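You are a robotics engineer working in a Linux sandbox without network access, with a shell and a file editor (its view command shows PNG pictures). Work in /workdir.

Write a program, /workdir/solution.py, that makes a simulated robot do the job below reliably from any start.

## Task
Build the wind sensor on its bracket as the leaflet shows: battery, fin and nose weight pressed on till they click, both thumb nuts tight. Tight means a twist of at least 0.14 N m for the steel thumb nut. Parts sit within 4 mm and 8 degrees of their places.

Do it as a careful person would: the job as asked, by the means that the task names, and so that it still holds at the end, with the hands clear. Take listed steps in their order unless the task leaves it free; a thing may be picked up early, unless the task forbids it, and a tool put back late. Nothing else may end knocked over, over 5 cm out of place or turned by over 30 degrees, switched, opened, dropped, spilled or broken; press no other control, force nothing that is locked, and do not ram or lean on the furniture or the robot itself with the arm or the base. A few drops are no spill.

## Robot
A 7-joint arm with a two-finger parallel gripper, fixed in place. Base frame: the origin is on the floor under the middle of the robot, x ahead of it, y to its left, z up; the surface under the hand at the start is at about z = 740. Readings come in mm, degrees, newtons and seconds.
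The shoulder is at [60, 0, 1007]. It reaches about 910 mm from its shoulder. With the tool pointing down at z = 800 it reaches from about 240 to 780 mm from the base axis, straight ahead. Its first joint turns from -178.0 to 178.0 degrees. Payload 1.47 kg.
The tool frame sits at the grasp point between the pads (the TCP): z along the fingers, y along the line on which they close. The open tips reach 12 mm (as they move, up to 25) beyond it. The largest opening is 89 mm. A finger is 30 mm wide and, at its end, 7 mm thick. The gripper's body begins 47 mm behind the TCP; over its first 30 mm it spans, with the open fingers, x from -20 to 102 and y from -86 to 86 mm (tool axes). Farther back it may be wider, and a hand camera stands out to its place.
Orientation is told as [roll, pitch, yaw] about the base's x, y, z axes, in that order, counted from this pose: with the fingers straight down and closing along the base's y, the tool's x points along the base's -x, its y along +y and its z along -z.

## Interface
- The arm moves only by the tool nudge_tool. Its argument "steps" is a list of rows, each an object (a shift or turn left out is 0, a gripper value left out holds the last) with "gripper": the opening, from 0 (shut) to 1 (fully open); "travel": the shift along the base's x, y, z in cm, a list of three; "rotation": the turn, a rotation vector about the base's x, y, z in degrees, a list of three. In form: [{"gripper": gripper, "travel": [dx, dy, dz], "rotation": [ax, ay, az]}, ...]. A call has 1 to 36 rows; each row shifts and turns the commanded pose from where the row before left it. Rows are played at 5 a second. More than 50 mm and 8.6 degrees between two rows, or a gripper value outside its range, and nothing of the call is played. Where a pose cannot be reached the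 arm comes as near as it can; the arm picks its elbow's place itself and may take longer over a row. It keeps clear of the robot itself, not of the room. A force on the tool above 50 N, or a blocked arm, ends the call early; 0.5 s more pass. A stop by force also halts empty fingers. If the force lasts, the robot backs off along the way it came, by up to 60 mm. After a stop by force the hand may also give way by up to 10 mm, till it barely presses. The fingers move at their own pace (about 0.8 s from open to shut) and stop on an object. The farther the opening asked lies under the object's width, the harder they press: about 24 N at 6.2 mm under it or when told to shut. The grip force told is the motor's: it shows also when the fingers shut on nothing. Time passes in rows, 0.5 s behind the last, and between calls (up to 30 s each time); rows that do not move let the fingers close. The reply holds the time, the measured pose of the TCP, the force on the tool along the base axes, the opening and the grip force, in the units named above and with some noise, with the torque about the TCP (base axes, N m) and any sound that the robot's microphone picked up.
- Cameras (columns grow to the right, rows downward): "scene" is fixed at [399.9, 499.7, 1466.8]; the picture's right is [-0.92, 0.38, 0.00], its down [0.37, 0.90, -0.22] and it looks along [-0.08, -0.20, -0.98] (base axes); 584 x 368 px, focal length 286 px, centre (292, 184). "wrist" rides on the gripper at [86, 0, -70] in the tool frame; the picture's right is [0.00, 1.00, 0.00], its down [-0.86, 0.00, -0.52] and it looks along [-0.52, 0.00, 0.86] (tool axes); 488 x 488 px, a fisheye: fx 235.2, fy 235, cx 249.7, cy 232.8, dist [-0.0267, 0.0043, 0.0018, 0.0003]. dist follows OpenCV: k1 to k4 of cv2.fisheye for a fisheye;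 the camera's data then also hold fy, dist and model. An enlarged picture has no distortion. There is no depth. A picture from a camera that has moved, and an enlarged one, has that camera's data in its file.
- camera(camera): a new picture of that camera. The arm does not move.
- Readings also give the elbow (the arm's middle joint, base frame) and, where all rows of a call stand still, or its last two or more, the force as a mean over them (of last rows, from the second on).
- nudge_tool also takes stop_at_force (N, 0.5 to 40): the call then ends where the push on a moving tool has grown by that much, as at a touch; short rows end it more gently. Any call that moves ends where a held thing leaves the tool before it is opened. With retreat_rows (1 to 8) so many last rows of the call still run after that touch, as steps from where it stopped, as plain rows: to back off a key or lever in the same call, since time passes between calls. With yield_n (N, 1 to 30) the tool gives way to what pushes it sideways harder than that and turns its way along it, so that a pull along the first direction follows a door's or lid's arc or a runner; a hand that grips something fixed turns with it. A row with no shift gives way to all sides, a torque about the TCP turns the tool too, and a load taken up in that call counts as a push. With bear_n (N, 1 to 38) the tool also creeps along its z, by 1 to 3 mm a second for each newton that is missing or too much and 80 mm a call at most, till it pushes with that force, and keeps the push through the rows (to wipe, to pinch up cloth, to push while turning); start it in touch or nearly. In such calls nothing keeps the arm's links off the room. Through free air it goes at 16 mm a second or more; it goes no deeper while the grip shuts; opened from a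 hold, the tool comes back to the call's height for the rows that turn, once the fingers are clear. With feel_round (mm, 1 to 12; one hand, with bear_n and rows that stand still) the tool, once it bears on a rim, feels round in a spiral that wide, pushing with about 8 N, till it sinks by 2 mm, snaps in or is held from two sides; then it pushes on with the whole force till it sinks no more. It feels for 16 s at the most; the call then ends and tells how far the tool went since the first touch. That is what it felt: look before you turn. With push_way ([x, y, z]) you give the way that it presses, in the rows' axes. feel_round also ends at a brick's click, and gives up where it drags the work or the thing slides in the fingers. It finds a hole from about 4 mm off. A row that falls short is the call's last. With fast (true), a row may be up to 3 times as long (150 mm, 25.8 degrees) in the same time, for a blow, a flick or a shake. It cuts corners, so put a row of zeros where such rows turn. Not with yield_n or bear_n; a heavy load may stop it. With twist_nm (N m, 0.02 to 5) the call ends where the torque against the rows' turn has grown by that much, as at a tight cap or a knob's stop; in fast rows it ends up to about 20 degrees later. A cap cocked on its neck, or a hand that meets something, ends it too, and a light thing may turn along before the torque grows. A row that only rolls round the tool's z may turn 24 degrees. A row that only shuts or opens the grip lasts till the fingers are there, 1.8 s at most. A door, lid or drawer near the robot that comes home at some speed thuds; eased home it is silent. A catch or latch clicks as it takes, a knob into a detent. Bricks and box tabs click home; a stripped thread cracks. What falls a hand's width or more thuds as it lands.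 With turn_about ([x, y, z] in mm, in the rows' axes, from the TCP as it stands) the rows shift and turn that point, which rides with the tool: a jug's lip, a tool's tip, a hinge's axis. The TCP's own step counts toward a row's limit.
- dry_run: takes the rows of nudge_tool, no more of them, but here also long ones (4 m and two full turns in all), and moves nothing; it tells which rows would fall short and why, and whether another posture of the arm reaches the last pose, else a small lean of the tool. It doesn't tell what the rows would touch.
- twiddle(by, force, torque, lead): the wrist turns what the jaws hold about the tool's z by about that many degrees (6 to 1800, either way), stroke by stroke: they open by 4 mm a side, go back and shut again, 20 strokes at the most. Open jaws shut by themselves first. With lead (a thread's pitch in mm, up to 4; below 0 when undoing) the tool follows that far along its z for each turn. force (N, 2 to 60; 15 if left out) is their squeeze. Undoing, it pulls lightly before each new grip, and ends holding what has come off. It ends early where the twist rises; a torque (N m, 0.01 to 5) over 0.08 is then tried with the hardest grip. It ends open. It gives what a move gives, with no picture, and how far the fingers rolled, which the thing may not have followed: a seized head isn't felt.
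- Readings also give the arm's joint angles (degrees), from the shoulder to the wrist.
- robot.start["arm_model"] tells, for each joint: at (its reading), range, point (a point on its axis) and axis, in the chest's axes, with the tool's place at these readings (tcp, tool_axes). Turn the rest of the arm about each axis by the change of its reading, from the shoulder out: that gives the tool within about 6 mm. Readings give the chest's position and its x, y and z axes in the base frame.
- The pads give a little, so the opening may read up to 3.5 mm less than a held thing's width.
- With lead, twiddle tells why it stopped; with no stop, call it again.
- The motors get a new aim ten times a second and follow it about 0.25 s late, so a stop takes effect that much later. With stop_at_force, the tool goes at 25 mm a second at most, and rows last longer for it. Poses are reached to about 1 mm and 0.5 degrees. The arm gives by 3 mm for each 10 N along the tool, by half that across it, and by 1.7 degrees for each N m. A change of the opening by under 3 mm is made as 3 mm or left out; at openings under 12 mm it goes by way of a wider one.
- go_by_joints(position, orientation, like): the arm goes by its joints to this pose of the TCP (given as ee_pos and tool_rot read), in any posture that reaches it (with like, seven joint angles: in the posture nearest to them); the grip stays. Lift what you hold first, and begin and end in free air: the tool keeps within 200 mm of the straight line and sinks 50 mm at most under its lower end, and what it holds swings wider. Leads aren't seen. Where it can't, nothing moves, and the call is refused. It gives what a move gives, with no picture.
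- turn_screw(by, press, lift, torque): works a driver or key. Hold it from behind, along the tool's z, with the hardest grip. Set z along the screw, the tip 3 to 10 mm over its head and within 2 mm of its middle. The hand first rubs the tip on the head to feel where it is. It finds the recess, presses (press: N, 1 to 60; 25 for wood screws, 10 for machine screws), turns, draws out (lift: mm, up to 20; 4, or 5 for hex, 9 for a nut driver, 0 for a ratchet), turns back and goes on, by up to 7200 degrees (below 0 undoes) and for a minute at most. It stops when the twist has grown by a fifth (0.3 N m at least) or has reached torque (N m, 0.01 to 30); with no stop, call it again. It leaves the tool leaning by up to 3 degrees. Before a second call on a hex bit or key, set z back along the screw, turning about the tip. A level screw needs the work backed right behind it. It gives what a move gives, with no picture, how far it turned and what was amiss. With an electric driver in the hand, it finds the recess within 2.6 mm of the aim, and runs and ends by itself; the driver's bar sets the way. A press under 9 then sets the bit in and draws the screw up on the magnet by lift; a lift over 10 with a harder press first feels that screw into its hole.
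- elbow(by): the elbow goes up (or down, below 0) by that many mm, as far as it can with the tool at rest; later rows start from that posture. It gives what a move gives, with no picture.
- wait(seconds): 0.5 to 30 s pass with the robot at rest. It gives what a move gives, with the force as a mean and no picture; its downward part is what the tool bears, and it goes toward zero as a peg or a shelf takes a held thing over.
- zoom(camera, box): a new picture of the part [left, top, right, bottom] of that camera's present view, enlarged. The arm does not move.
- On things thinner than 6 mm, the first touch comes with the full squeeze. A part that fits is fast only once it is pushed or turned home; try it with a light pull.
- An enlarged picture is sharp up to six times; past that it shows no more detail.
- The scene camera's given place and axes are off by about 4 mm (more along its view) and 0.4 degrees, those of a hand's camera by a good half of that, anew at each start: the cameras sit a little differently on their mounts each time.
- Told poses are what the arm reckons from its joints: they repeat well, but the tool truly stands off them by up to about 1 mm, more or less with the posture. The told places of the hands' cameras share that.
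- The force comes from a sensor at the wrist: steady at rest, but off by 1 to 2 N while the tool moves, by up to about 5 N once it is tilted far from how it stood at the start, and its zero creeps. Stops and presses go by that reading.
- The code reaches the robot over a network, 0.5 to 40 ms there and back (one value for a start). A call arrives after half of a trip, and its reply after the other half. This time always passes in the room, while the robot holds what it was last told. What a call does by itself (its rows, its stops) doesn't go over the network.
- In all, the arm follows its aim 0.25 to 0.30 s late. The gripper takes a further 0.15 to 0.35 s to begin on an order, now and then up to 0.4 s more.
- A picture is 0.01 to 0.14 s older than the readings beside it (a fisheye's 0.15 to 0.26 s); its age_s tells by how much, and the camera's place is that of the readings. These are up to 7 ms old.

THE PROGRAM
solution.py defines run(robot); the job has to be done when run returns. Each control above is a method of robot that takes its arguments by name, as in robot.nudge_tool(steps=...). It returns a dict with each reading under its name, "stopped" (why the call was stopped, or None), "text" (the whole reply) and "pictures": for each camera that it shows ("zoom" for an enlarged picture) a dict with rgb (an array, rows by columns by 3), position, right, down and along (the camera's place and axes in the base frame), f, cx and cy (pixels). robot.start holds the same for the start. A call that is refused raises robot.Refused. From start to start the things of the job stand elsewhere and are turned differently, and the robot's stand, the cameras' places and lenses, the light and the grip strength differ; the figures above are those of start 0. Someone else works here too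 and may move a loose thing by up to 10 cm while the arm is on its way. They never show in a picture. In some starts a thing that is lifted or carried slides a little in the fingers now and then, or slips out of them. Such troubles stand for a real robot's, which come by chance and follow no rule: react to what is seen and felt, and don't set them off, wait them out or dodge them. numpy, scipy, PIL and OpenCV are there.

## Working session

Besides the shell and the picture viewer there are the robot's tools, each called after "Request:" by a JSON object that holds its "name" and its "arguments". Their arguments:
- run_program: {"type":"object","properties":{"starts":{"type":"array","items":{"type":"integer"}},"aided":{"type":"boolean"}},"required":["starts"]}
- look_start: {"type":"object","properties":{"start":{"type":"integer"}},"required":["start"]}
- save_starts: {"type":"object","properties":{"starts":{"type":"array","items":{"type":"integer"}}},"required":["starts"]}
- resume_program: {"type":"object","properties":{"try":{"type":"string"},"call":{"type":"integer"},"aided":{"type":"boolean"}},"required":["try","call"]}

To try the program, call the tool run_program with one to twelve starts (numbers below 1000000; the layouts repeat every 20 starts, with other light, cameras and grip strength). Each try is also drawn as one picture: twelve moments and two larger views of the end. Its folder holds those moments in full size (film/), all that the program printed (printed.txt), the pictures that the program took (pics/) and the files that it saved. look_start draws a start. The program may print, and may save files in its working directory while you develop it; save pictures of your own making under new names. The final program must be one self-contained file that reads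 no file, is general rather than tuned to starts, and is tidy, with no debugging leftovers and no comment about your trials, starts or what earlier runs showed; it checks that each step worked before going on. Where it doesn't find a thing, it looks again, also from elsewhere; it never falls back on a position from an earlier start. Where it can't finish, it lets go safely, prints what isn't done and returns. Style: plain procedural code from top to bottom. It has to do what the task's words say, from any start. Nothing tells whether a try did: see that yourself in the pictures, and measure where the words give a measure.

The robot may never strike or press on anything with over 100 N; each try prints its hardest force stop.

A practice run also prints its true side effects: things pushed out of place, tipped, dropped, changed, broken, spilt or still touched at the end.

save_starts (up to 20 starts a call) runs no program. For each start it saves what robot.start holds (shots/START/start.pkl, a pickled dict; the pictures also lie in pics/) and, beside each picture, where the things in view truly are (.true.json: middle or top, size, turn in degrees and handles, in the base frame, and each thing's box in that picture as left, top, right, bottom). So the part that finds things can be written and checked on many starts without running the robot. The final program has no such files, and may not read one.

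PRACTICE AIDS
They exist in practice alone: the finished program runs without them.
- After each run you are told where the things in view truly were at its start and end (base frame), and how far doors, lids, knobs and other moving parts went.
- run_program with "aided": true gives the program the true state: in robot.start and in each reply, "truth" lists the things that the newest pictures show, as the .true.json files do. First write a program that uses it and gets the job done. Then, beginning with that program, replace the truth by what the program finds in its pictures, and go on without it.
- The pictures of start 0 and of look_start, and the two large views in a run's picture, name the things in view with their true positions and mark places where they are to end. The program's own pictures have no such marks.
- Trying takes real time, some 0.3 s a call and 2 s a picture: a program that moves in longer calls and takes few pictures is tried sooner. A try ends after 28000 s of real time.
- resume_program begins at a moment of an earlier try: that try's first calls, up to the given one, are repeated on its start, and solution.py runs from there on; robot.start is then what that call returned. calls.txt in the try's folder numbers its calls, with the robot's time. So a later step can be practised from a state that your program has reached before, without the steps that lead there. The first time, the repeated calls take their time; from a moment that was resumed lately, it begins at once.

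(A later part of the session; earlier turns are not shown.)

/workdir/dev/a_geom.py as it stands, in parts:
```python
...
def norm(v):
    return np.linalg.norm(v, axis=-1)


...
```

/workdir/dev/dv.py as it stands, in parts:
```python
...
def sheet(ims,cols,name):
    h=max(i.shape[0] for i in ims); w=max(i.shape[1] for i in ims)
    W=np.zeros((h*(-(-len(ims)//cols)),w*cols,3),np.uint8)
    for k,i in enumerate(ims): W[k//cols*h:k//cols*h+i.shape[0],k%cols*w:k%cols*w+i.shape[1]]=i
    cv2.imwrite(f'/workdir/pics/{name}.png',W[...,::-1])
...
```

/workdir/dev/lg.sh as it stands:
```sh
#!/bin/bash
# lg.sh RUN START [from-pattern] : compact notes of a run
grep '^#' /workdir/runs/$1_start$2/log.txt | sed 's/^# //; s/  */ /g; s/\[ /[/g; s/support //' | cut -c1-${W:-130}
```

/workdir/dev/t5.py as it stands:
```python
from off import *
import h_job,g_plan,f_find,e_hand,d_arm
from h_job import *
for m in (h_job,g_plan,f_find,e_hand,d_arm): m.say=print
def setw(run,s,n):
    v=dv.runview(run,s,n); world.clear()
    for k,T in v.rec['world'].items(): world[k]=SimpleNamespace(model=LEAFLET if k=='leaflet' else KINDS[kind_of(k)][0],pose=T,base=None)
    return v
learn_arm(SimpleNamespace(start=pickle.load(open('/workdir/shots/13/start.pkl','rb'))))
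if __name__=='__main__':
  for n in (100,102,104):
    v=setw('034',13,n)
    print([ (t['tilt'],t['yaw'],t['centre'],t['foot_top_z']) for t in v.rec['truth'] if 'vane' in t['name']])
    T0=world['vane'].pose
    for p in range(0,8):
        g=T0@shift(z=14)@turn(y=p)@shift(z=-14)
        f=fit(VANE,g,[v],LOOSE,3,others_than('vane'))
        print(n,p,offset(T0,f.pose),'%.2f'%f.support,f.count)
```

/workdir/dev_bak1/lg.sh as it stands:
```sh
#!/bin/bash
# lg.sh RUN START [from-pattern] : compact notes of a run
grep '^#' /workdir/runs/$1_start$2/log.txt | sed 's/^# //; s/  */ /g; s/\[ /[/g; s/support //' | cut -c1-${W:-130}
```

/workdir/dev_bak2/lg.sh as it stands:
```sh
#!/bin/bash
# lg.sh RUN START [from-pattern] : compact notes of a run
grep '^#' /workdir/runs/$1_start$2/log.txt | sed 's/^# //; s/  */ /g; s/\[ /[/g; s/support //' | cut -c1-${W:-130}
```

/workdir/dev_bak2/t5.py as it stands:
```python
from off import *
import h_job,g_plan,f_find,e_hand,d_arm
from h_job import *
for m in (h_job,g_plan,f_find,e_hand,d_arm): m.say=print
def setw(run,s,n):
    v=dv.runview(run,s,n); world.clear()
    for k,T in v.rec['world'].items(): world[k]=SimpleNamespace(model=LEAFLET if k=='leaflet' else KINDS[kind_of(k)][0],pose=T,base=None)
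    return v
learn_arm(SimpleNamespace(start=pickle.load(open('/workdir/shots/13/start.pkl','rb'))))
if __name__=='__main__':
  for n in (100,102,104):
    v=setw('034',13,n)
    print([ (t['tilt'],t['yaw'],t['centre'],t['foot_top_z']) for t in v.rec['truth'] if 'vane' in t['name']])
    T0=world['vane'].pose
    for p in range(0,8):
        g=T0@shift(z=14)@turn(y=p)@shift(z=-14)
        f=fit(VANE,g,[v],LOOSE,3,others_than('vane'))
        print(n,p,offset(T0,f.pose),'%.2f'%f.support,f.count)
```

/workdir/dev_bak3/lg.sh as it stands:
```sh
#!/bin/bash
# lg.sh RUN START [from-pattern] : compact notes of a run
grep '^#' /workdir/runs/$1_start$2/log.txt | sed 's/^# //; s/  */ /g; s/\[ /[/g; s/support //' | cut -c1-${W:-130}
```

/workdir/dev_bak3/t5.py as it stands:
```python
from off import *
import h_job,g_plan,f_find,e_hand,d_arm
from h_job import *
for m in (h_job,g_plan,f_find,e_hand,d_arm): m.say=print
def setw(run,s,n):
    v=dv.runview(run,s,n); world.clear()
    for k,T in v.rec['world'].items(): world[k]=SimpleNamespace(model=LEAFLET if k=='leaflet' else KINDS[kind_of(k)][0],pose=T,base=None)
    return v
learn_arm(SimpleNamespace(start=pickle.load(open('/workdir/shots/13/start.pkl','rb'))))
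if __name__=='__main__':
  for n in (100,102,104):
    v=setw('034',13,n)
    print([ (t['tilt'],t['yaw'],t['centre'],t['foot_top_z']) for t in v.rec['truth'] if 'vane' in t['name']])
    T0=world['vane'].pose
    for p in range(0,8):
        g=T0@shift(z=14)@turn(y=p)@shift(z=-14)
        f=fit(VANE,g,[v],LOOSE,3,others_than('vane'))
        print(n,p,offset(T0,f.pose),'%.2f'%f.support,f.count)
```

View /workdir/pics/vw.png

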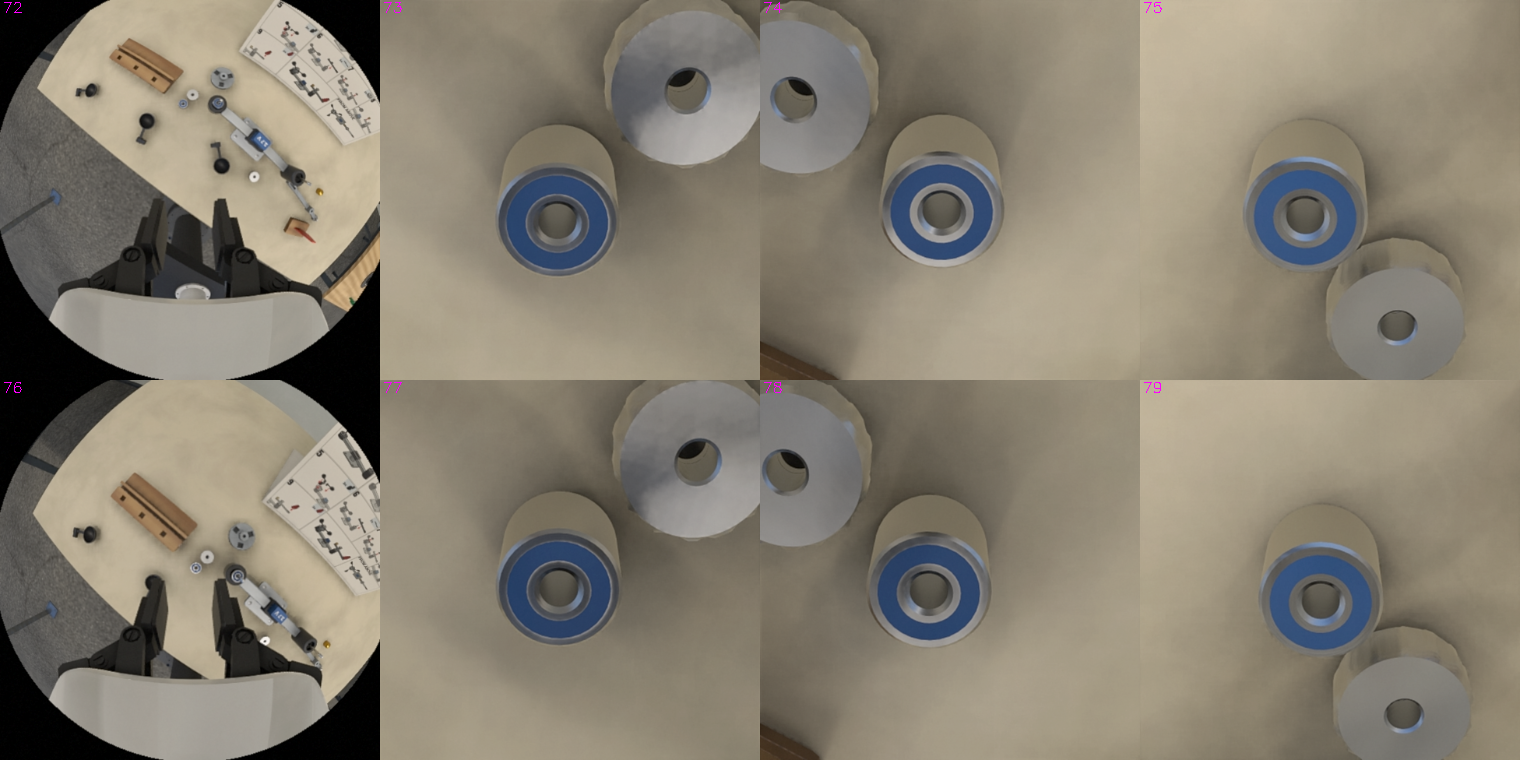

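```bash
cd /workdir/dev; for s in 27 35; do echo "=== $s"; W=150 ./lg.sh 040 $s | grep -v '^pick_out\|^measure\|^felt\|^borne\|^truth\|^REFUSED\|^sits\|^tumbled\|^twiddle' | head -90;  done;  W=170 ./lg.sh 040 27 | grep '^truth' | grep -i 'nut\|fin';  W=170 ./lg.sh 040 35 | grep '^truth' | grep -i 'cup'
```

```text
=== 27
leaflet 0.5542487350479997
mount [2.73 1.82 -2.42 0.09 -0.01 -0.14] [599.78 205.32 740. ] -45.07934166204601 12
checkpoint 0 59
aside cup 3 3.615924490709597 3.0 [0. 0. 0.] [193.96 453.63 748.61] 89.99999999999999
plan battery 4.92629631395063 1.0 0 [0. 0. 0.]
checkpoint 1 107
plan bearing 1 2.395328406083092 0.0 0 [0. 0. 0.]
checkpoint 2 133
plan bearing 2 2.4708026285716738 0.0 0 [0. 0. 0.]
checkpoint 3 159
plan hub 0.1710948255479383 0.0 0 [0. 0. 0.]
CHAOS hub way height 70
TROUBLE chaos
review hub 66 [-3.21 0.27 -3.19 -9.5 4.36 1.25] 0.18694
examine hub 71 ['0.93', '0.28', '0.30', '0.31'] 1427 [240.91 355.86 740.73] [0. 0. 1.]
plan hub 0.06387519510607638 0.0 0 [0. 0. 0.]
checkpoint 4 224
plan cup 1 1.3488226207992868 0.0 120 [0. 0. 0.]
swing hub 120 hub 0.09415310699090934
CHAOS cup 1 now height 59
TROUBLE chaos
examine cup 1 86 ['0.93', '0.41'] 1041 [623.34 312.07 746.85] [0.21 -0.98 -0. ]
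plan cup 2 1.4348577492653747 0.0 0 [0. 0. 0.]
checkpoint 5 302
plan cup 1 2.0838837327256847 0.0 -60 [0. 0. 0.]
swing hub -60 cup 2 4.153309760181125
checkpoint 6 354
plan cup 3 1.6501808150870918 0.0 150 [0. 0. 0.]
swing hub 150 cup 1 4.313371102519115
checkpoint 7 397
plan vane 0.2048335173928139 0.0 0 [0. 0. 0.]
checkpoint 8 428
plan nut 2 0.2694657432354561 0.0 0 [0. 0. 0.]
checkpoint 9 456
plan nut 1 12.052376261945657 4.8 0 [0. 0. 0.]
CHAOS nut 1 way height 179
TROUBLE chaos
review nut 1 138 [0.64 1.1 0.07 -9.48 10.79 -0.12] 0.30177677
examine nut 1 142 ['0.91', '0.40', '0.43'] 382 [677.83 177.16 740.29] [0. 0. 1.]
aside nut 1 10.170427023749816 3.2 [0. 0. 0.] [556.74 66.56 741. ] 0.0
plan nut 1 0.25264762942773933 0.0 0 [0. 0. 0.]
CHAOS nut 1 way height 172
TROUBLE chaos
review nut 1 153 [-1.19 -0.08 -2.73 0.11 2.61 -0. ] 0.31920984
examine nut 1 157 ['1.02', '0.41', '0.40'] 389 [643.3 96.77 740.63] [0. 0. 1.]
plan nut 1 10.014110240921998 1.6 0 [0. 0. 0.]
TROUBLE the fingers met something on the way to the nut 1
plan nut 1 11.67984886371345 1.6 0 [0. 0. 0.]
TROUBLE the fingers met something on the way to the nut 1
plan nut 1 9.966847266504429 3.2 0 [0. 0. 0.]
TROUBLE the fingers met something on the way to the nut 1
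plan nut 1 13.607132286037363 1.6 0 [0. 0. 0.]
TROUBLE the fingers met something on the way to the nut 1
plan nut 1 11.880421867213942 6.4 0 [0. 0. 0.]
TROUBLE the nut 1 doesn't seem to sit right
review nut 1 172 [-0.46 -0.37 0.58 -0.5 0.15 -0. ] 0.9799197
checkpoint 10 659
plan nose 0.9145564341899041 0.0 0 [0. 0. 0.]
CHAOS nose way height 198
TROUBLE chaos
review nose 182 [0.28 -0.14 2.32 -8.45 -0.7 0.07] 0.4340223
examine nose 187 ['0.53', '0.97', '0.51'] 238 [580.69 -24.78 749.89] [0. 1. 0.]
aside nose 0.05647378836510083 0.0 [0. 0. 0.] [552.45 -18.87 756. ] 89.99999999999999
aside nose 7.130072281766134 5.0 [0. 0. 0.] [602.32 -105.21 746. ] 0.0
TROUBLE stopped on the way (the held thing left the tool; the commanded pose is now the measured one)
examine nose 198 ['1.00', '0.47', '0.51'] 230 [560.36 -64.18 740.7 ] [0. 0. 1.]
plan nose 0.9330888949174019 0.0 0 [0. 0. 0.]
checkpoint 11 780
plan fin 12.808617428737055 9.5 0 [0. 0. 0.]
CHAOS fin way height 192
TROUBLE chaos
review fin 215 [-0.3 -0.74 0.27 -1.44 0.54 -0.03] 0.3223304
examine fin 221 ['0.24', '0.29', '0.53', '0.59'] 665 [805.93 81.99 741.06] [0. -1. 0.]
examine fin 225 ['0.22', '0.23', '0.51', '0.60'] 751 [803.87 83.58 751.95] [0.6 -0.75 -0.27]
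examine fin 229 ['0.25', '0.27', '0.53', '0.55'] 688 [805.83 82.31 741.44] [0. -1. 0.]
TROUBLE not to be seen: fin
review fin 249 [-0.29 3.6 0.71 0.11 -0.73 -1.55] 0.3641887
examine fin 254 ['0.27', '0.25', '0.44', '0.54'] 747 [804.05 83.15 750.56] [0.52 -0.83 -0.22]
examine fin 258 ['0.28', '0.26', '0.47', '0.54'] 745 [804.21 83.17 750.58] [0.52 -0.83 -0.22]
TROUBLE not to be seen: fin
review fin 279 [-0.51 -0.92 0.62 -2.24 0.62 -0.05] 0.36827984
examine fin 284 ['0.23', '0.27', '0.54', '0.60'] 740 [804.12 83.15 750.89] [0.52 -0.83 -0.23]
TROUBLE there is no way to take the fin
TROUBLE there is no way to take the fin
TROUBLE there is no way to take the fin
TROUBLE there is no way to take the fin
TROUBLE there is no way to take the fin
GAVE UP there is no way to take the fin
=== 35
leaflet 0.5564968121646788
mount [1.34 1.6 -2.66 0.09 -0.09 -0.08] [600.39 277.14 740. ] -44.873470574463674 12
checkpoint 0 44
aside nose 4.723717552943077 4.0 [0. 0. 0.] [152.42 494.65 741. ] 0.0
plan battery 4.926212317275235 1.0 0 [0. 0. 0.]
CHAOS battery way height 81
TROUBLE chaos
review battery 38 [0.21 -0.23 -4.6 -2.51 -0.52 0.11] 0.5844951
examine battery 42 ['0.54', '0.34', '0.80', '0.50'] 445 [689.06 36.88 757.94] [-1. 0. 0.]
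aside battery 14.62785853535728 5.0 [0. 0. 0.] [607.19 -36.85 746. ] 0.0
plan battery 5.650163778351127 0.0 0 [0. 0. 0.]
checkpoint 1 153
plan bearing 1 2.406614853910192 0.0 0 [0. 0. 0.]
CHAOS bearing 1 way height 80
TROUBLE chaos
review bearing 1 59 [1.52 0.79 3.09 -11.93 1.29 -0.11] 0.57614243
examine bearing 1 63 ['0.57', '0.93'] 524 [429.26 360.16 751.69] [0. 1. 0.]
aside bearing 1 6.404129555712824 2.0 [0. 0. 0.] [333.76 355.37 746. ] 8.537736462515939e-07
plan bearing 1 2.4220478144996407 0.0 0 [0. 0. 0.]
TROUBLE stopped on the way (the held thing left the tool; the commanded pose is now the measured one)
review bearing 1 74 [0.76 0.19 -6.09 0.36 -0.58 0. ] 0.52986705
examine bearing 1 78 ['0.43', '0.96'] 544 [428.24 319.1 751.15] [0. 1. 0.]
aside bearing 1 6.181687959260003 3.5 [0. 0. 0.] [331.74 353.78 746. ] 0.0
plan bearing 1 2.473650001771317 0.0 0 [0. 0. 0.]
checkpoint 2 296
plan bearing 2 2.4234781505996352 0.0 0 [0. 0. 0.]
checkpoint 3 321
plan hub 0.20564607908334862 0.0 0 [0. 0. 0.]
CHAOS hub over height 152
TROUBLE chaos
review hub 105 [0.33 0.18 0.73 0.27 0.02 0.02] 0.92926455
checkpoint 4 381
plan cup 2 1.3217632357322802 0.0 -105 [0. 0. 0.]
swing hub -105 hub 0.05764277884247444
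checkpoint 5 423
plan cup 1 3.5270268702713414 0.0 -45 [0. 0. 0.]
swing hub -45 cup 2 4.065243345493661
CHAOS cup 1 way height 206
TROUBLE chaos
review cup 1 130 [-4.77 0.17 -0.88 8.54 -0.06 3.6 ] 0.3637411
examine cup 1 134 ['0.53', '0.35'] 827 [505.35 600.22 743.51] [0.3 -0.95 -0.11]
examine cup 1 137 ['0.65', '0.49'] 740 [440.82 550.39 748.49] [0.14 -0.98 0.1 ]
examine cup 1 141 ['0.63', '0.48'] 714 [440.32 550.3 749.97] [0.11 -0.99 0.08]
examine cup 1 144 ['0.65', '0.34'] 787 [440.87 550.17 749.77] [0.11 -0.98 0.15]
examine cup 1 153 ['0.28', '0.33'] 93 [681.11 207.56 768.89] [-0.07 -0.01 -1. ]
examine cup 1 158 ['0.29', '0.42'] 234 [638.32 251.03 748.74] [-0.16 0.99 0.01]
examine cup 1 162 ['0.25', '0.30'] 266 [584.43 282.13 797.57] [-0.64 -0.09 -0.77]
TROUBLE not to be seen: cup 1
review cup 1 175 [0.73 1.56 -0.12 -13.68 8.61 1.07] 0.31409466
examine cup 1 179 ['0.76', '0.40'] 807 [440.48 550.14 750.91] [0.1 -0.95 0.31]
aside cup 3 16.62991270545748 7.6 [0. 0. 0.] [317.66 412.31 748.61] 89.99999999999999
TROUBLE the cup 3 is no longer where it was
examine cup 3 184 ['0.40', '0.81'] 777 [504.88 604.36 748.64] [-0.01 0.91 0.42]
plan cup 3 17.854813336751004 9.1 -105 [0. 0. 0.]
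swing hub -105 cup 2 5.360662228390086
checkpoint 6 681
plan cup 1 4.313541227013822 1.0 0 [0. 0. 0.]
CHAOS cup 1 way height 208
TROUBLE chaos
review cup 1 200 [-1.92 -1.18 -5.17 0.15 2.95 -0.41] 0.2691156
examine cup 1 204 ['0.50', '0.73'] 800 [445.79 717.67 746.18] [-0.06 1. -0.01]
TROUBLE there is no way to take the cup 1
TROUBLE there is no way to take the cup 1
TROUBLE there is no way to take the cup 1
TROUBLE there is no way to take the cup 1
TROUBLE there is no way to take the cup 1
TROUBLE there is no way to take the cup 1
TROUBLE there is no way to take the cup 1
GAVE UP there is no way to take the cup 1
truth tail fin [224.81 88.23 6.87] yaw 31.079341662046005 tilt 102 [725.0, 770.0]
truth steel thumb nut [-118.73 0.07 104.87] yaw -169.92065833795402 tilt 0 [837.0, 853.0]
truth steel thumb nut [121.69 0.41 138.87] yaw -70.920658337954 tilt 0 [871.0, 887.0]
truth fin stand [288.45 88.32 7.87] yaw -29.920658337953995 tilt 0 [740.0, 757.0]
truth wind cup [-160.22 31.4 86.96] yaw 136.87347057446368 tilt 4 [804.0, 849.0]
truth wind cup [-125.05 -52.11 86.96] yaw -102.12652942553632 tilt 4 [804.0, 849.0]
truth wind cup [-418.01 169.86 9.96] yaw -76.12652942553632 tilt 90 [737.0, 763.0]
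truth cup stand [-365.92 62.26 11.96] yaw -23.12652942553632 tilt 0 [740.0, 763.0]
```

```bash
cd /workdir/dev; for s in 28 31 37 38; do echo "=== $s"; W=130 ./lg.sh 040 $s | grep -v '^pick_out\|^measure\|^felt\|^borne\|^truth\|^REFUSED\|^sits\|^tumbled\|^twiddle\|^checkpoint\|^swing\|^leaflet' | head -70;  done;  W=170 ./lg.sh 040 38 | grep '^truth' | grep -i 'bearing';  W=170 ./lg.sh 040 37 | grep '^truth' | grep -i 'fin'
```

```text
=== 28
mount [-0.54 -0.18 -1.24 0.31 -0.04 -0.05] [565.76 382.08 740. ] -44.957454815761466 12
aside cup 1 0.19282260824203545 0.0 [0. 0. 0.] [443.38 262.96 748.61] 89.99999999999999
aside cup 3 8.6352607697075 4.3 [0. 0. 0.] [111.16 593.18 753.61] 89.99999999999999
TROUBLE the fingers missed the cup 3
aside cup 3 10.457398619437278 6.4 [0. 0. 0.] [117.19 555.25 748.61] 89.99999999999999
TROUBLE the fingers missed the cup 3
aside cup 3 8.607915805157011 6.8 [0. 0. 0.] [117.19 555.25 748.61] 89.99999999999999
TROUBLE the cup 3 is no longer where it was
examine cup 3 38 ['0.93', '0.56'] 1058 [465.9 606.85 747.14] [0.29 -0.96 -0. ]
aside cup 3 12.212580030495843 5.5 [0. 0. 0.] [119.26 575.02 748.61] 89.99999999999999
CHAOS cup 3 now height 62
TROUBLE chaos
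examine cup 3 45 ['0.96', '0.57'] 1065 [474.64 610.32 746.87] [0.2 -0.98 0.01]
plan battery 6.3294088485049125 0.0 0 [0. 0. 0.]
CHAOS battery over height 102
TROUBLE chaos
plan battery 5.1093647799577955 1.0 0 [0. 0. 0.]
plan bearing 1 2.485781912963518 0.0 0 [0. 0. 0.]
CHAOS bearing 1 way height 123
TROUBLE chaos
review bearing 1 66 [-0.09 0.45 -3.76 1.06 0.36 0. ] 0.82176375
TROUBLE the fingers missed the bearing 1
review bearing 1 71 [0.15 0.38 1.4 -10.88 0.56 -0.05] 0.8479058
TROUBLE the fingers missed the bearing 1
review bearing 1 76 [1.38 0.8 1.7 -9.82 -3.47 0.29] 0.80478877
TROUBLE the fingers missed the bearing 1
review bearing 1 81 [0.73 1.01 2.37 -10.91 1.22 -0.1 ] 0.85406107
TROUBLE the fingers missed the bearing 1
review bearing 1 86 [-0.01 -3.62 2.56 -12.74 13.75 -0.1 ] 0.8215486
TROUBLE the fingers missed the bearing 1
review bearing 1 91 [0.52 1.97 3.78 -10.17 1.07 -0.1 ] 0.8273457
TROUBLE the fingers missed the bearing 1
review bearing 1 96 [-0.64 3.21 8.8 -11.63 -0.31 0.02] 0.8090329
TROUBLE the fingers missed the bearing 1
GAVE UP the fingers missed the bearing 1
=== 31
mount [0.54 0.65 -1.94 0.08 0.12 0.01] [129.96 520.08 740. ] -0.20403090496636275 12
aside cup 1 7.552366633911046 4.0 [0. 0. 0.] [402.22 404.86 748.61] 89.99999999999999
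aside cup 3 0.04524297777868383 0.0 [0. 0. 0.] [518.31 333.18 748.61] 89.99999999999999
CHAOS cup 3 now height 58
TROUBLE chaos
examine cup 3 38 ['0.94', '0.55'] 957 [-29.09 525.27 746.49] [0.2 -0.98 0. ]
aside cup 3 1.087465466573713 1.0 [0. 0. 0.] [526.41 315.02 748.61] 89.99999999999999
plan battery 4.924938942471627 1.0 0 [0. 0. 0.]
CHAOS battery way height 156
TROUBLE chaos
review battery 49 [-1.04 1.65 -1.06 -10.71 9.94 3.5 ] 0.71079767
TROUBLE the fingers missed the battery
review battery 54 [-0.57 0.23 -4.21 -1.99 1.57 -0.16] 0.6957965
TROUBLE the fingers missed the battery
review battery 59 [-1.1 1.66 -1.55 -10.86 9.52 3.25] 0.69438124
TROUBLE the fingers missed the battery
review battery 64 [-1.59 0.32 -9.62 2.25 1.44 -1.05] 0.802029
TROUBLE there is no way to take hold of the battery again
review battery 68 [-0.93 1.51 -1.3 -10.79 9.54 3.31] 0.7218875
TROUBLE the fingers missed the battery
review battery 73 [-1.11 1.45 -1.52 -10.83 9.83 3.55] 0.70797986
TROUBLE the fingers missed the battery
GAVE UP the fingers missed the battery
=== 37
mount [-2. 0.34 7.4 0.17 0.08 0.1 ] [636.47 168.96 740. ] -45.12820700125651 12
aside cup 1 1.9965383701151296 1.0 [0. 0. 0.] [531.28 -26.38 748.61] 89.99999999999999
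aside nose 3.6691577856436317 1.6 [0. 0. 0.] [653.55 -132.23 741. ] 0.0
plan battery 5.5935976180946705 0.0 0 [0. 0. 0.]
TROUBLE the battery is no longer where it was
examine battery 40 ['0.99', '0.42', '0.69', '0.99'] 468 [759.46 200.23 740.42] [0. 0. 1.]
plan battery 6.6392631458980045 2.6 0 [0. 0. 0.]
plan bearing 1 2.468246274008617 0.0 0 [0. 0. 0.]
CHAOS bearing 1 way height 89
TROUBLE chaos
review bearing 1 53 [-0.79 0.73 1.85 -9.31 9.07 0.02] 0.53201187
examine bearing 1 57 ['1.03', '0.53'] 560 [531.67 109.89 740.16] [0. 0. 1.]
plan bearing 1 2.471056646706278 0.0 0 [0. 0. 0.]
plan bearing 2 2.3996519383698858 0.0 0 [0. 0. 0.]
plan hub 0.09012924150337019 0.0 0 [0. 0. 0.]
plan cup 2 1.015313139222674 0.0 120 [0. 0. 0.]
CHAOS cup 2 over height 105
TROUBLE chaos
review cup 2 87 [-0.06 0.33 0.61 -0.27 2.72 -2.6 ] 0.2949911
examine cup 2 91 ['0.96', '0.70'] 986 [469.51 272.3 746.93] [0.2 -0.98 0. ]
aside cup 2 4.951347036674398 4.0 [-15. 0. 0.] [584.87 60.89 748.61] 89.99999999999999
plan cup 3 2.4690346262952554 1.0 0 [0. 0. 0.]
TROUBLE the cup 3 doesn't lie as it seemed to
plan cup 3 2.5176606184712416 1.0 0 [0. 0. 0.]
TROUBLE the cup 3 doesn't lie as it seemed to
plan cup 3 2.579678955300091 1.0 0 [0. 0. 0.]
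TROUBLE the cup 3 sits too awkwardly in the hand
plan cup 2 2.099111525891101 1.0 0 [0. 0. 0.]
plan cup 1 1.8652346375233244 0.0 -15 [0. 0. 0.]
plan cup 3 1.7284126270678462 0.0 150 [0. 0. 0.]
plan vane 0.17882219589978485 0.0 0 [0. 0. 0.]
plan nut 1 0.09213348030056251 0.0 0 [0. 0. 0.]
CHAOS nut 1 over height 140
TROUBLE chaos
TROUBLE stopped on the way (the force on the tool passed its limit at 66 N (the readings are from after the stop); the commanded p
TROUBLE stopped on the way (stopped in row 2: the force on the tool passed its limit at 50 N (the readings are from after the stop
review nut 1 154 [-0.21 -0.27 5.16 -0.01 0.57 -0.01] 0.98021656
plan nut 2 9.55946194198494 3.2 0 [0. 0. 0.]
plan nose 0.9116689073362217 0.0 0 [0. 0. 0.]
CHAOS nose way height 152
TROUBLE chaos
review nose 171 [-0.15 0.38 -0.98 -9.97 -0.36 0.03] 0.44835973
examine nose 176 ['1.03', '0.50', '0.54'] 229 [684.51 -31.05 739.81] [0. 0. 1.]
plan nose 0.9907860731447458 0.0 0 [0. 0. 0.]
TROUBLE stopped on the way (stopped in row 5: the held thing left the tool; the commanded pose is now the measured one)
review nose 184 [2.27 3.02 4.88 -11.92 6.53 0.47] 0.43949917
examine nose 189 ['0.58', '0.60', '0.81'] 279 [694.41 -62.82 761.94] [-0. 0.22 -0.97]
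aside nose 3.9263102590909784 2.0 [0. 0. 0.] [567.22 -59.19 756. ] 89.99999999999999
aside nose 9.25439042163332 5.0 [0. 0. 0.] [614.63 -112.93 746. ] 0.0
plan nose 0.8919777295610578 0.0 0 [0. 0. 0.]
plan fin 21.965026410387317 17.1 -30 [0. 0. 0.]
CHAOS fin way height 171
TROUBLE chaos
review fin 216 [-0.52 3.74 0.4 -10.1 0.36 -0.28] 0.22248915
examine fin 222 ['0.20', '0.36', '0.86', '0.55'] 745 [860.48 -83.98 741.4 ] [0. 1. 0.]
TROUBLE there is no way to take the fin
TROUBLE there is no way to take the fin
TROUBLE there is no way to take the fin
TROUBLE there is no way to take the fin
TROUBLE there is no way to take the fin
TROUBLE there is no way to take the fin
TROUBLE there is no way to take the fin
GAVE UP there is no way to take the fin
=== 38
mount [1.13 -1.52 1.62 0.06 -0.18 -0.1 ] [570.31 -229.7 740. ] -90.13210112334698 12
aside bearing 2 4.265347594134387 3.2 [0. 0. 0.] [353.65 -397.58 741. ] 0.0
CHAOS bearing 2 now height 59
TROUBLE chaos
examine bearing 2 41 ['0.03', '0.71'] 196 [540.68 -519.95 747.95] [0.86 -0.51 -0.04]
aside battery 2.7659496786443283 1.0 [0. 0. 0.] [360.78 -400.53 741. ] 0.0
CHAOS battery way height 60
TROUBLE chaos
examine battery 48 ['1.01', '0.36', '0.61', '1.01'] 468 [389.75 -432.02 740.28] [0. 0. 1.]
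aside bearing 2 2.21734611733289 2.0 [0. 0. 0.] [378.35 -307.22 756.89] 89.99999999999999
TROUBLE the bearing 2 is no longer where it was
examine bearing 2 53 ['0.72', '0.45'] 150 [389.35 -428.61 750.85] [0. 1. 0.]
examine bearing 2 56 ['0.49', '0.58'] 75 [580.58 -305.32 776.64] [-0.37 -0.93 0.08]
examine bearing 2 60 ['0.03', '0.46'] 128 [385.16 -445.5 750.98] [-0.27 0.96 -0.01]
aside battery 7.157732223809651 4.8 [0. 0. 0.] [372.19 -333.86 741. ] 0.0
aside bearing 2 10.325533619650942 5.0 [0. 0. 0.] [352.17 -454.12 746. ] 0.0
TROUBLE the bearing 2 is no longer where it was
examine bearing 2 69 ['0.03', '0.50'] 98 [388.15 -338.76 751. ] [0. 1. 0.]
examine bearing 2 72 ['0.49', '0.56'] 242 [559.37 -297.79 780.27] [0.99 -0.1 0.06]
aside nose 4.74409417596806 3.2 [0. 0. 0.] [351.29 -453.44 741. ] 0.0
CHAOS nose now height 52
TROUBLE chaos
examine nose 79 ['1.02', '0.62', '0.62'] 210 [523.31 -336.75 739.73] [0. 0. 1.]
aside nose 2.5651824405556387 1.6 [0. 0. 0.] [351.99 -452.36 741. ] 0.0
aside vane 4.127040030522738 3.2 [0. 0. 0.] [596.18 102.12 741. ] 0.0
CHAOS vane way height 234
TROUBLE chaos
examine vane 92 ['0.32', '0.39', '0.34'] 957 [613.82 -261.41 788.79] [-0.28 -0.12 -0.95]
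examine vane 95 ['0.35', '0.32', '0.33'] 976 [275.99 -297.02 871.8 ] [-1. -0. -0.09]
examine vane 99 ['0.32', '0.38', '0.35'] 1220 [610.56 -255.33 782.91] [-0.28 0.96 -0.09]
aside vane 0.155652506735015 0.0 [0. 0. 0.] [581.78 141.83 756. ] 89.99999999999999
aside bearing 1 0.0072916683925821285 0.0 [0. 0. 0.] [448.17 -274.36 741. ] 0.0
TROUBLE stopped on the way (stopped in row 4: the held thing left the tool; the commanded pose is now the measured one)
examine bearing 1 112 ['0.03', '0.40'] 69 [380.44 -350.37 745.97] [0.04 -1. 0.03]
aside nut 2 0.28354319133819944 0.0 [0. 0. 0.] [451.58 -425.63 741. ] 0.0
TROUBLE there is no way to take the bearing 2
GAVE UP there is no way to take the bearing 2
truth bearing [65.24 24.84 11. ] yaw 172.13210112334696 tilt 0 [740.0, 762.0]
truth bearing [14.52 -97.28 11. ] yaw -76.86789887665302 tilt 0 [740.0, 762.0]
truth tail fin [365.43 -31.77 1.5 ] yaw 56.1282070012565 tilt 90 [740.0, 744.0]
truth fin stand [358.89 46.71 7.5 ] yaw 18.1282070012565 tilt 0 [740.0, 757.0]
```

```bash
cd /workdir/dev; cat > t17.py <<'E'
from t5 import *
ims=[]
for run,s,n,k in [('040',28,66,'bearing 1'),('040',28,68,'bearing 1'),('040',21,67,'bearing 1'),('040',31,49,'battery')]:
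    v=setw(run,s,n); ims.append(cv2.resize(v.rgb.astype(np.uint8),(380,380)))
sheet(ims,4,'vw')
for run,ss in (('040',(20,21,22,27,28,29,31,35,36,37,38)),):
  for s in ss:
    out=[]
    for n in range(30,60,3):
        v=setw(run,s,n)
        if v.fisheye is not None: continue
        t=cv2.blur(v.tone,(5,1)); sl=norm(t[2:]-t[:-2]); out.append((np.percentile(sl,30),np.median(sl),v.rgb.shape[0]))
    print(s,np.array(out)[:,0],np.median(np.array(out)[:,1]).round(2),out[0][2])
E
python3 t17.py
```

```text
20 [0.06 0.05 0.05 0.06 0.06 0.06 0.05 0.06 0.07] 0.09 488
21 [0.05 0.05 0.06 0.07 0.06 0.08 0.05 0.06] 0.09 488
22 [0.03 0.03 0.02 0.03 0.04 0.02 0.02 0.02] 0.04 488
27 [0.02 0.02 0.04 0.03 0.03 0.03 0.02 0.03 0.03] 0.04 488
28 [0.08 0.08 0.08 0.07 0.09 0.07 0.07 0.08 0.08 0.1 ] 0.12 488
29 [0.03 0.04 0.03 0.04 0.05] 0.06 488
31 [0.08 0.06 0.07 0.06 0.08 0.07 0.08 0.06 0.07 0.08] 0.11 488
35 [0.04 0.03 0.03 0.04 0.03 0.04 0.03 0.05 0.04 0.03] 0.06 488
36 [0.03 0.02 0.03 0.03 0.03 0.02 0.02] 0.04 488
37 [0.04 0.04 0.05 0.03 0.05 0.05 0.04 0.03 0.03] 0.06 488
38 [0.04 0.04 0.06 0.04 0.06 0.04 0.04 0.04 0.04] 0.06 488
```

View /workdir/pics/vw.png

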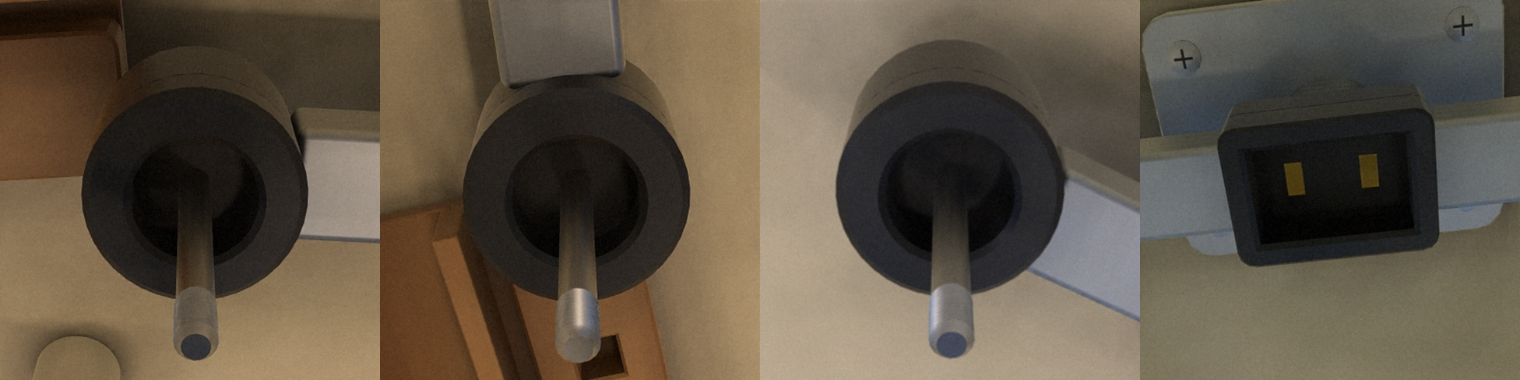

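```bash
cd /workdir/dev; cat > t17.py <<'E'
from t5 import *
for run,s,n in [('040',28,66),('040',21,67),('040',31,49),('040',22,69),('040',36,50),('040',37,53)]:
    v=setw(run,s,n)
    hp=v.rgb-cv2.GaussianBlur(v.rgb,(0,0),2); I=cv2.GaussianBlur(v.rgb,(0,0),2).mean(-1)
    t=cv2.blur(v.tone,(5,1)); sl=norm(t[2:]-t[:-2])
    print(s)
    for a,b in ((0,12),(12,20),(20,32),(32,50),(50,80),(80,120),(120,255)):
        m=(I>a)&(I<=b)
        if m.sum()>500: print('  ',a,b,m.sum(),(1.48*np.median(abs(hp[m]),0)).round(2),np.percentile(sl[m[1:-1]],[25,50,75]), np.corrcoef(hp[m].clip(-6,6).T)[0,1:])
E
python3 t17.py
```

```text
28
   0 12 8629 [2.5  2.51 2.47] [0.15 0.24 0.39] [0.83 0.82]
   12 20 10212 [2.62 2.61 2.59] [0.14 0.23 0.38] [0.84 0.83]
   20 32 35837 [2.55 2.49 2.48] [0.1  0.17 0.27] [0.84 0.82]
   32 50 35906 [2.74 2.7  2.6 ] [0.09 0.15 0.25] [0.87 0.85]
   50 80 51131 [2.54 2.55 2.5 ] [0.07 0.12 0.21] [0.86 0.84]
   80 120 60854 [2.64 2.6  2.56] [0.06 0.1  0.16] [0.86 0.83]
   120 255 35575 [2.42 2.43 2.41] [0.05 0.08 0.12] [0.82 0.81]
21
   0 12 4458 [2.24 2.26 2.23] [0.13 0.21 0.34] [0.81 0.81]
   12 20 4599 [2.41 2.4  2.38] [0.12 0.2  0.34] [0.85 0.85]
   20 32 12572 [2.37 2.37 2.35] [0.1  0.17 0.28] [0.84 0.84]
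   32 50 36221 [2.31 2.33 2.3 ] [0.08 0.12 0.2 ] [0.84 0.83]
   50 80 31929 [2.48 2.45 2.41] [0.06 0.11 0.18] [0.88 0.87]
   80 120 30780 [2.66 2.6  2.57] [0.07 0.12 0.22] [0.9  0.86]
   120 255 117585 [2.22 2.2  2.18] [0.04 0.06 0.1 ] [0.82 0.8 ]
31
   0 12 9661 [2.52 2.5  2.45] [0.16 0.25 0.41] [0.82 0.81]
   12 20 8565 [2.62 2.55 2.53] [0.12 0.2  0.32] [0.84 0.8 ]
   20 32 19881 [2.64 2.6  2.64] [0.1  0.17 0.29] [0.85 0.81]
   32 50 16899 [3.23 3.2  3.07] [0.09 0.16 0.31] [0.92 0.87]
   50 80 44477 [2.75 2.7  2.68] [0.08 0.13 0.23] [0.88 0.84]
   80 120 138553 [2.47 2.46 2.46] [0.05 0.09 0.14] [0.83 0.81]
22
   0 12 7906 [0.79 0.8  0.79] [0.05 0.08 0.14] [0.89 0.87]
   12 20 6579 [1.07 1.06 1.08] [0.05 0.09 0.19] [0.95 0.95]
   20 32 12315 [1.1  1.07 1.08] [0.04 0.08 0.17] [0.96 0.95]
   32 50 36825 [0.91 0.9  0.92] [0.03 0.05 0.1 ] [0.96 0.93]
   50 80 30446 [1.08 1.05 1.  ] [0.03 0.05 0.15] [0.97 0.95]
   80 120 38812 [1.14 1.1  1.07] [0.03 0.06 0.16] [0.97 0.92]
   120 255 105261 [0.73 0.72 0.7 ] [0.02 0.03 0.04] [0.89 0.83]
36
   32 50 6130 [0.99 1.   0.99] [0.03 0.05 0.1 ] [0.95 0.93]
   50 80 14454 [1.07 1.08 1.06] [0.03 0.05 0.11] [0.97 0.95]
   80 120 24030 [1.75 1.55 1.57] [0.04 0.09 0.37] [0.94 0.54]
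   120 255 193514 [0.81 0.81 0.8 ] [0.02 0.03 0.05] [0.87 0.8 ]
37
   0 12 6665 [1.21 1.19 1.21] [0.07 0.12 0.19] [0.85 0.84]
   12 20 9549 [1.33 1.35 1.32] [0.06 0.1  0.16] [0.9  0.89]
   20 32 36075 [1.27 1.27 1.28] [0.05 0.08 0.13] [0.87 0.84]
   32 50 14320 [1.64 1.62 1.49] [0.05 0.09 0.19] [0.96 0.93]
   50 80 29910 [1.51 1.48 1.45] [0.04 0.07 0.13] [0.95 0.93]
   80 120 141514 [1.19 1.19 1.18] [0.03 0.04 0.07] [0.85 0.77]
```

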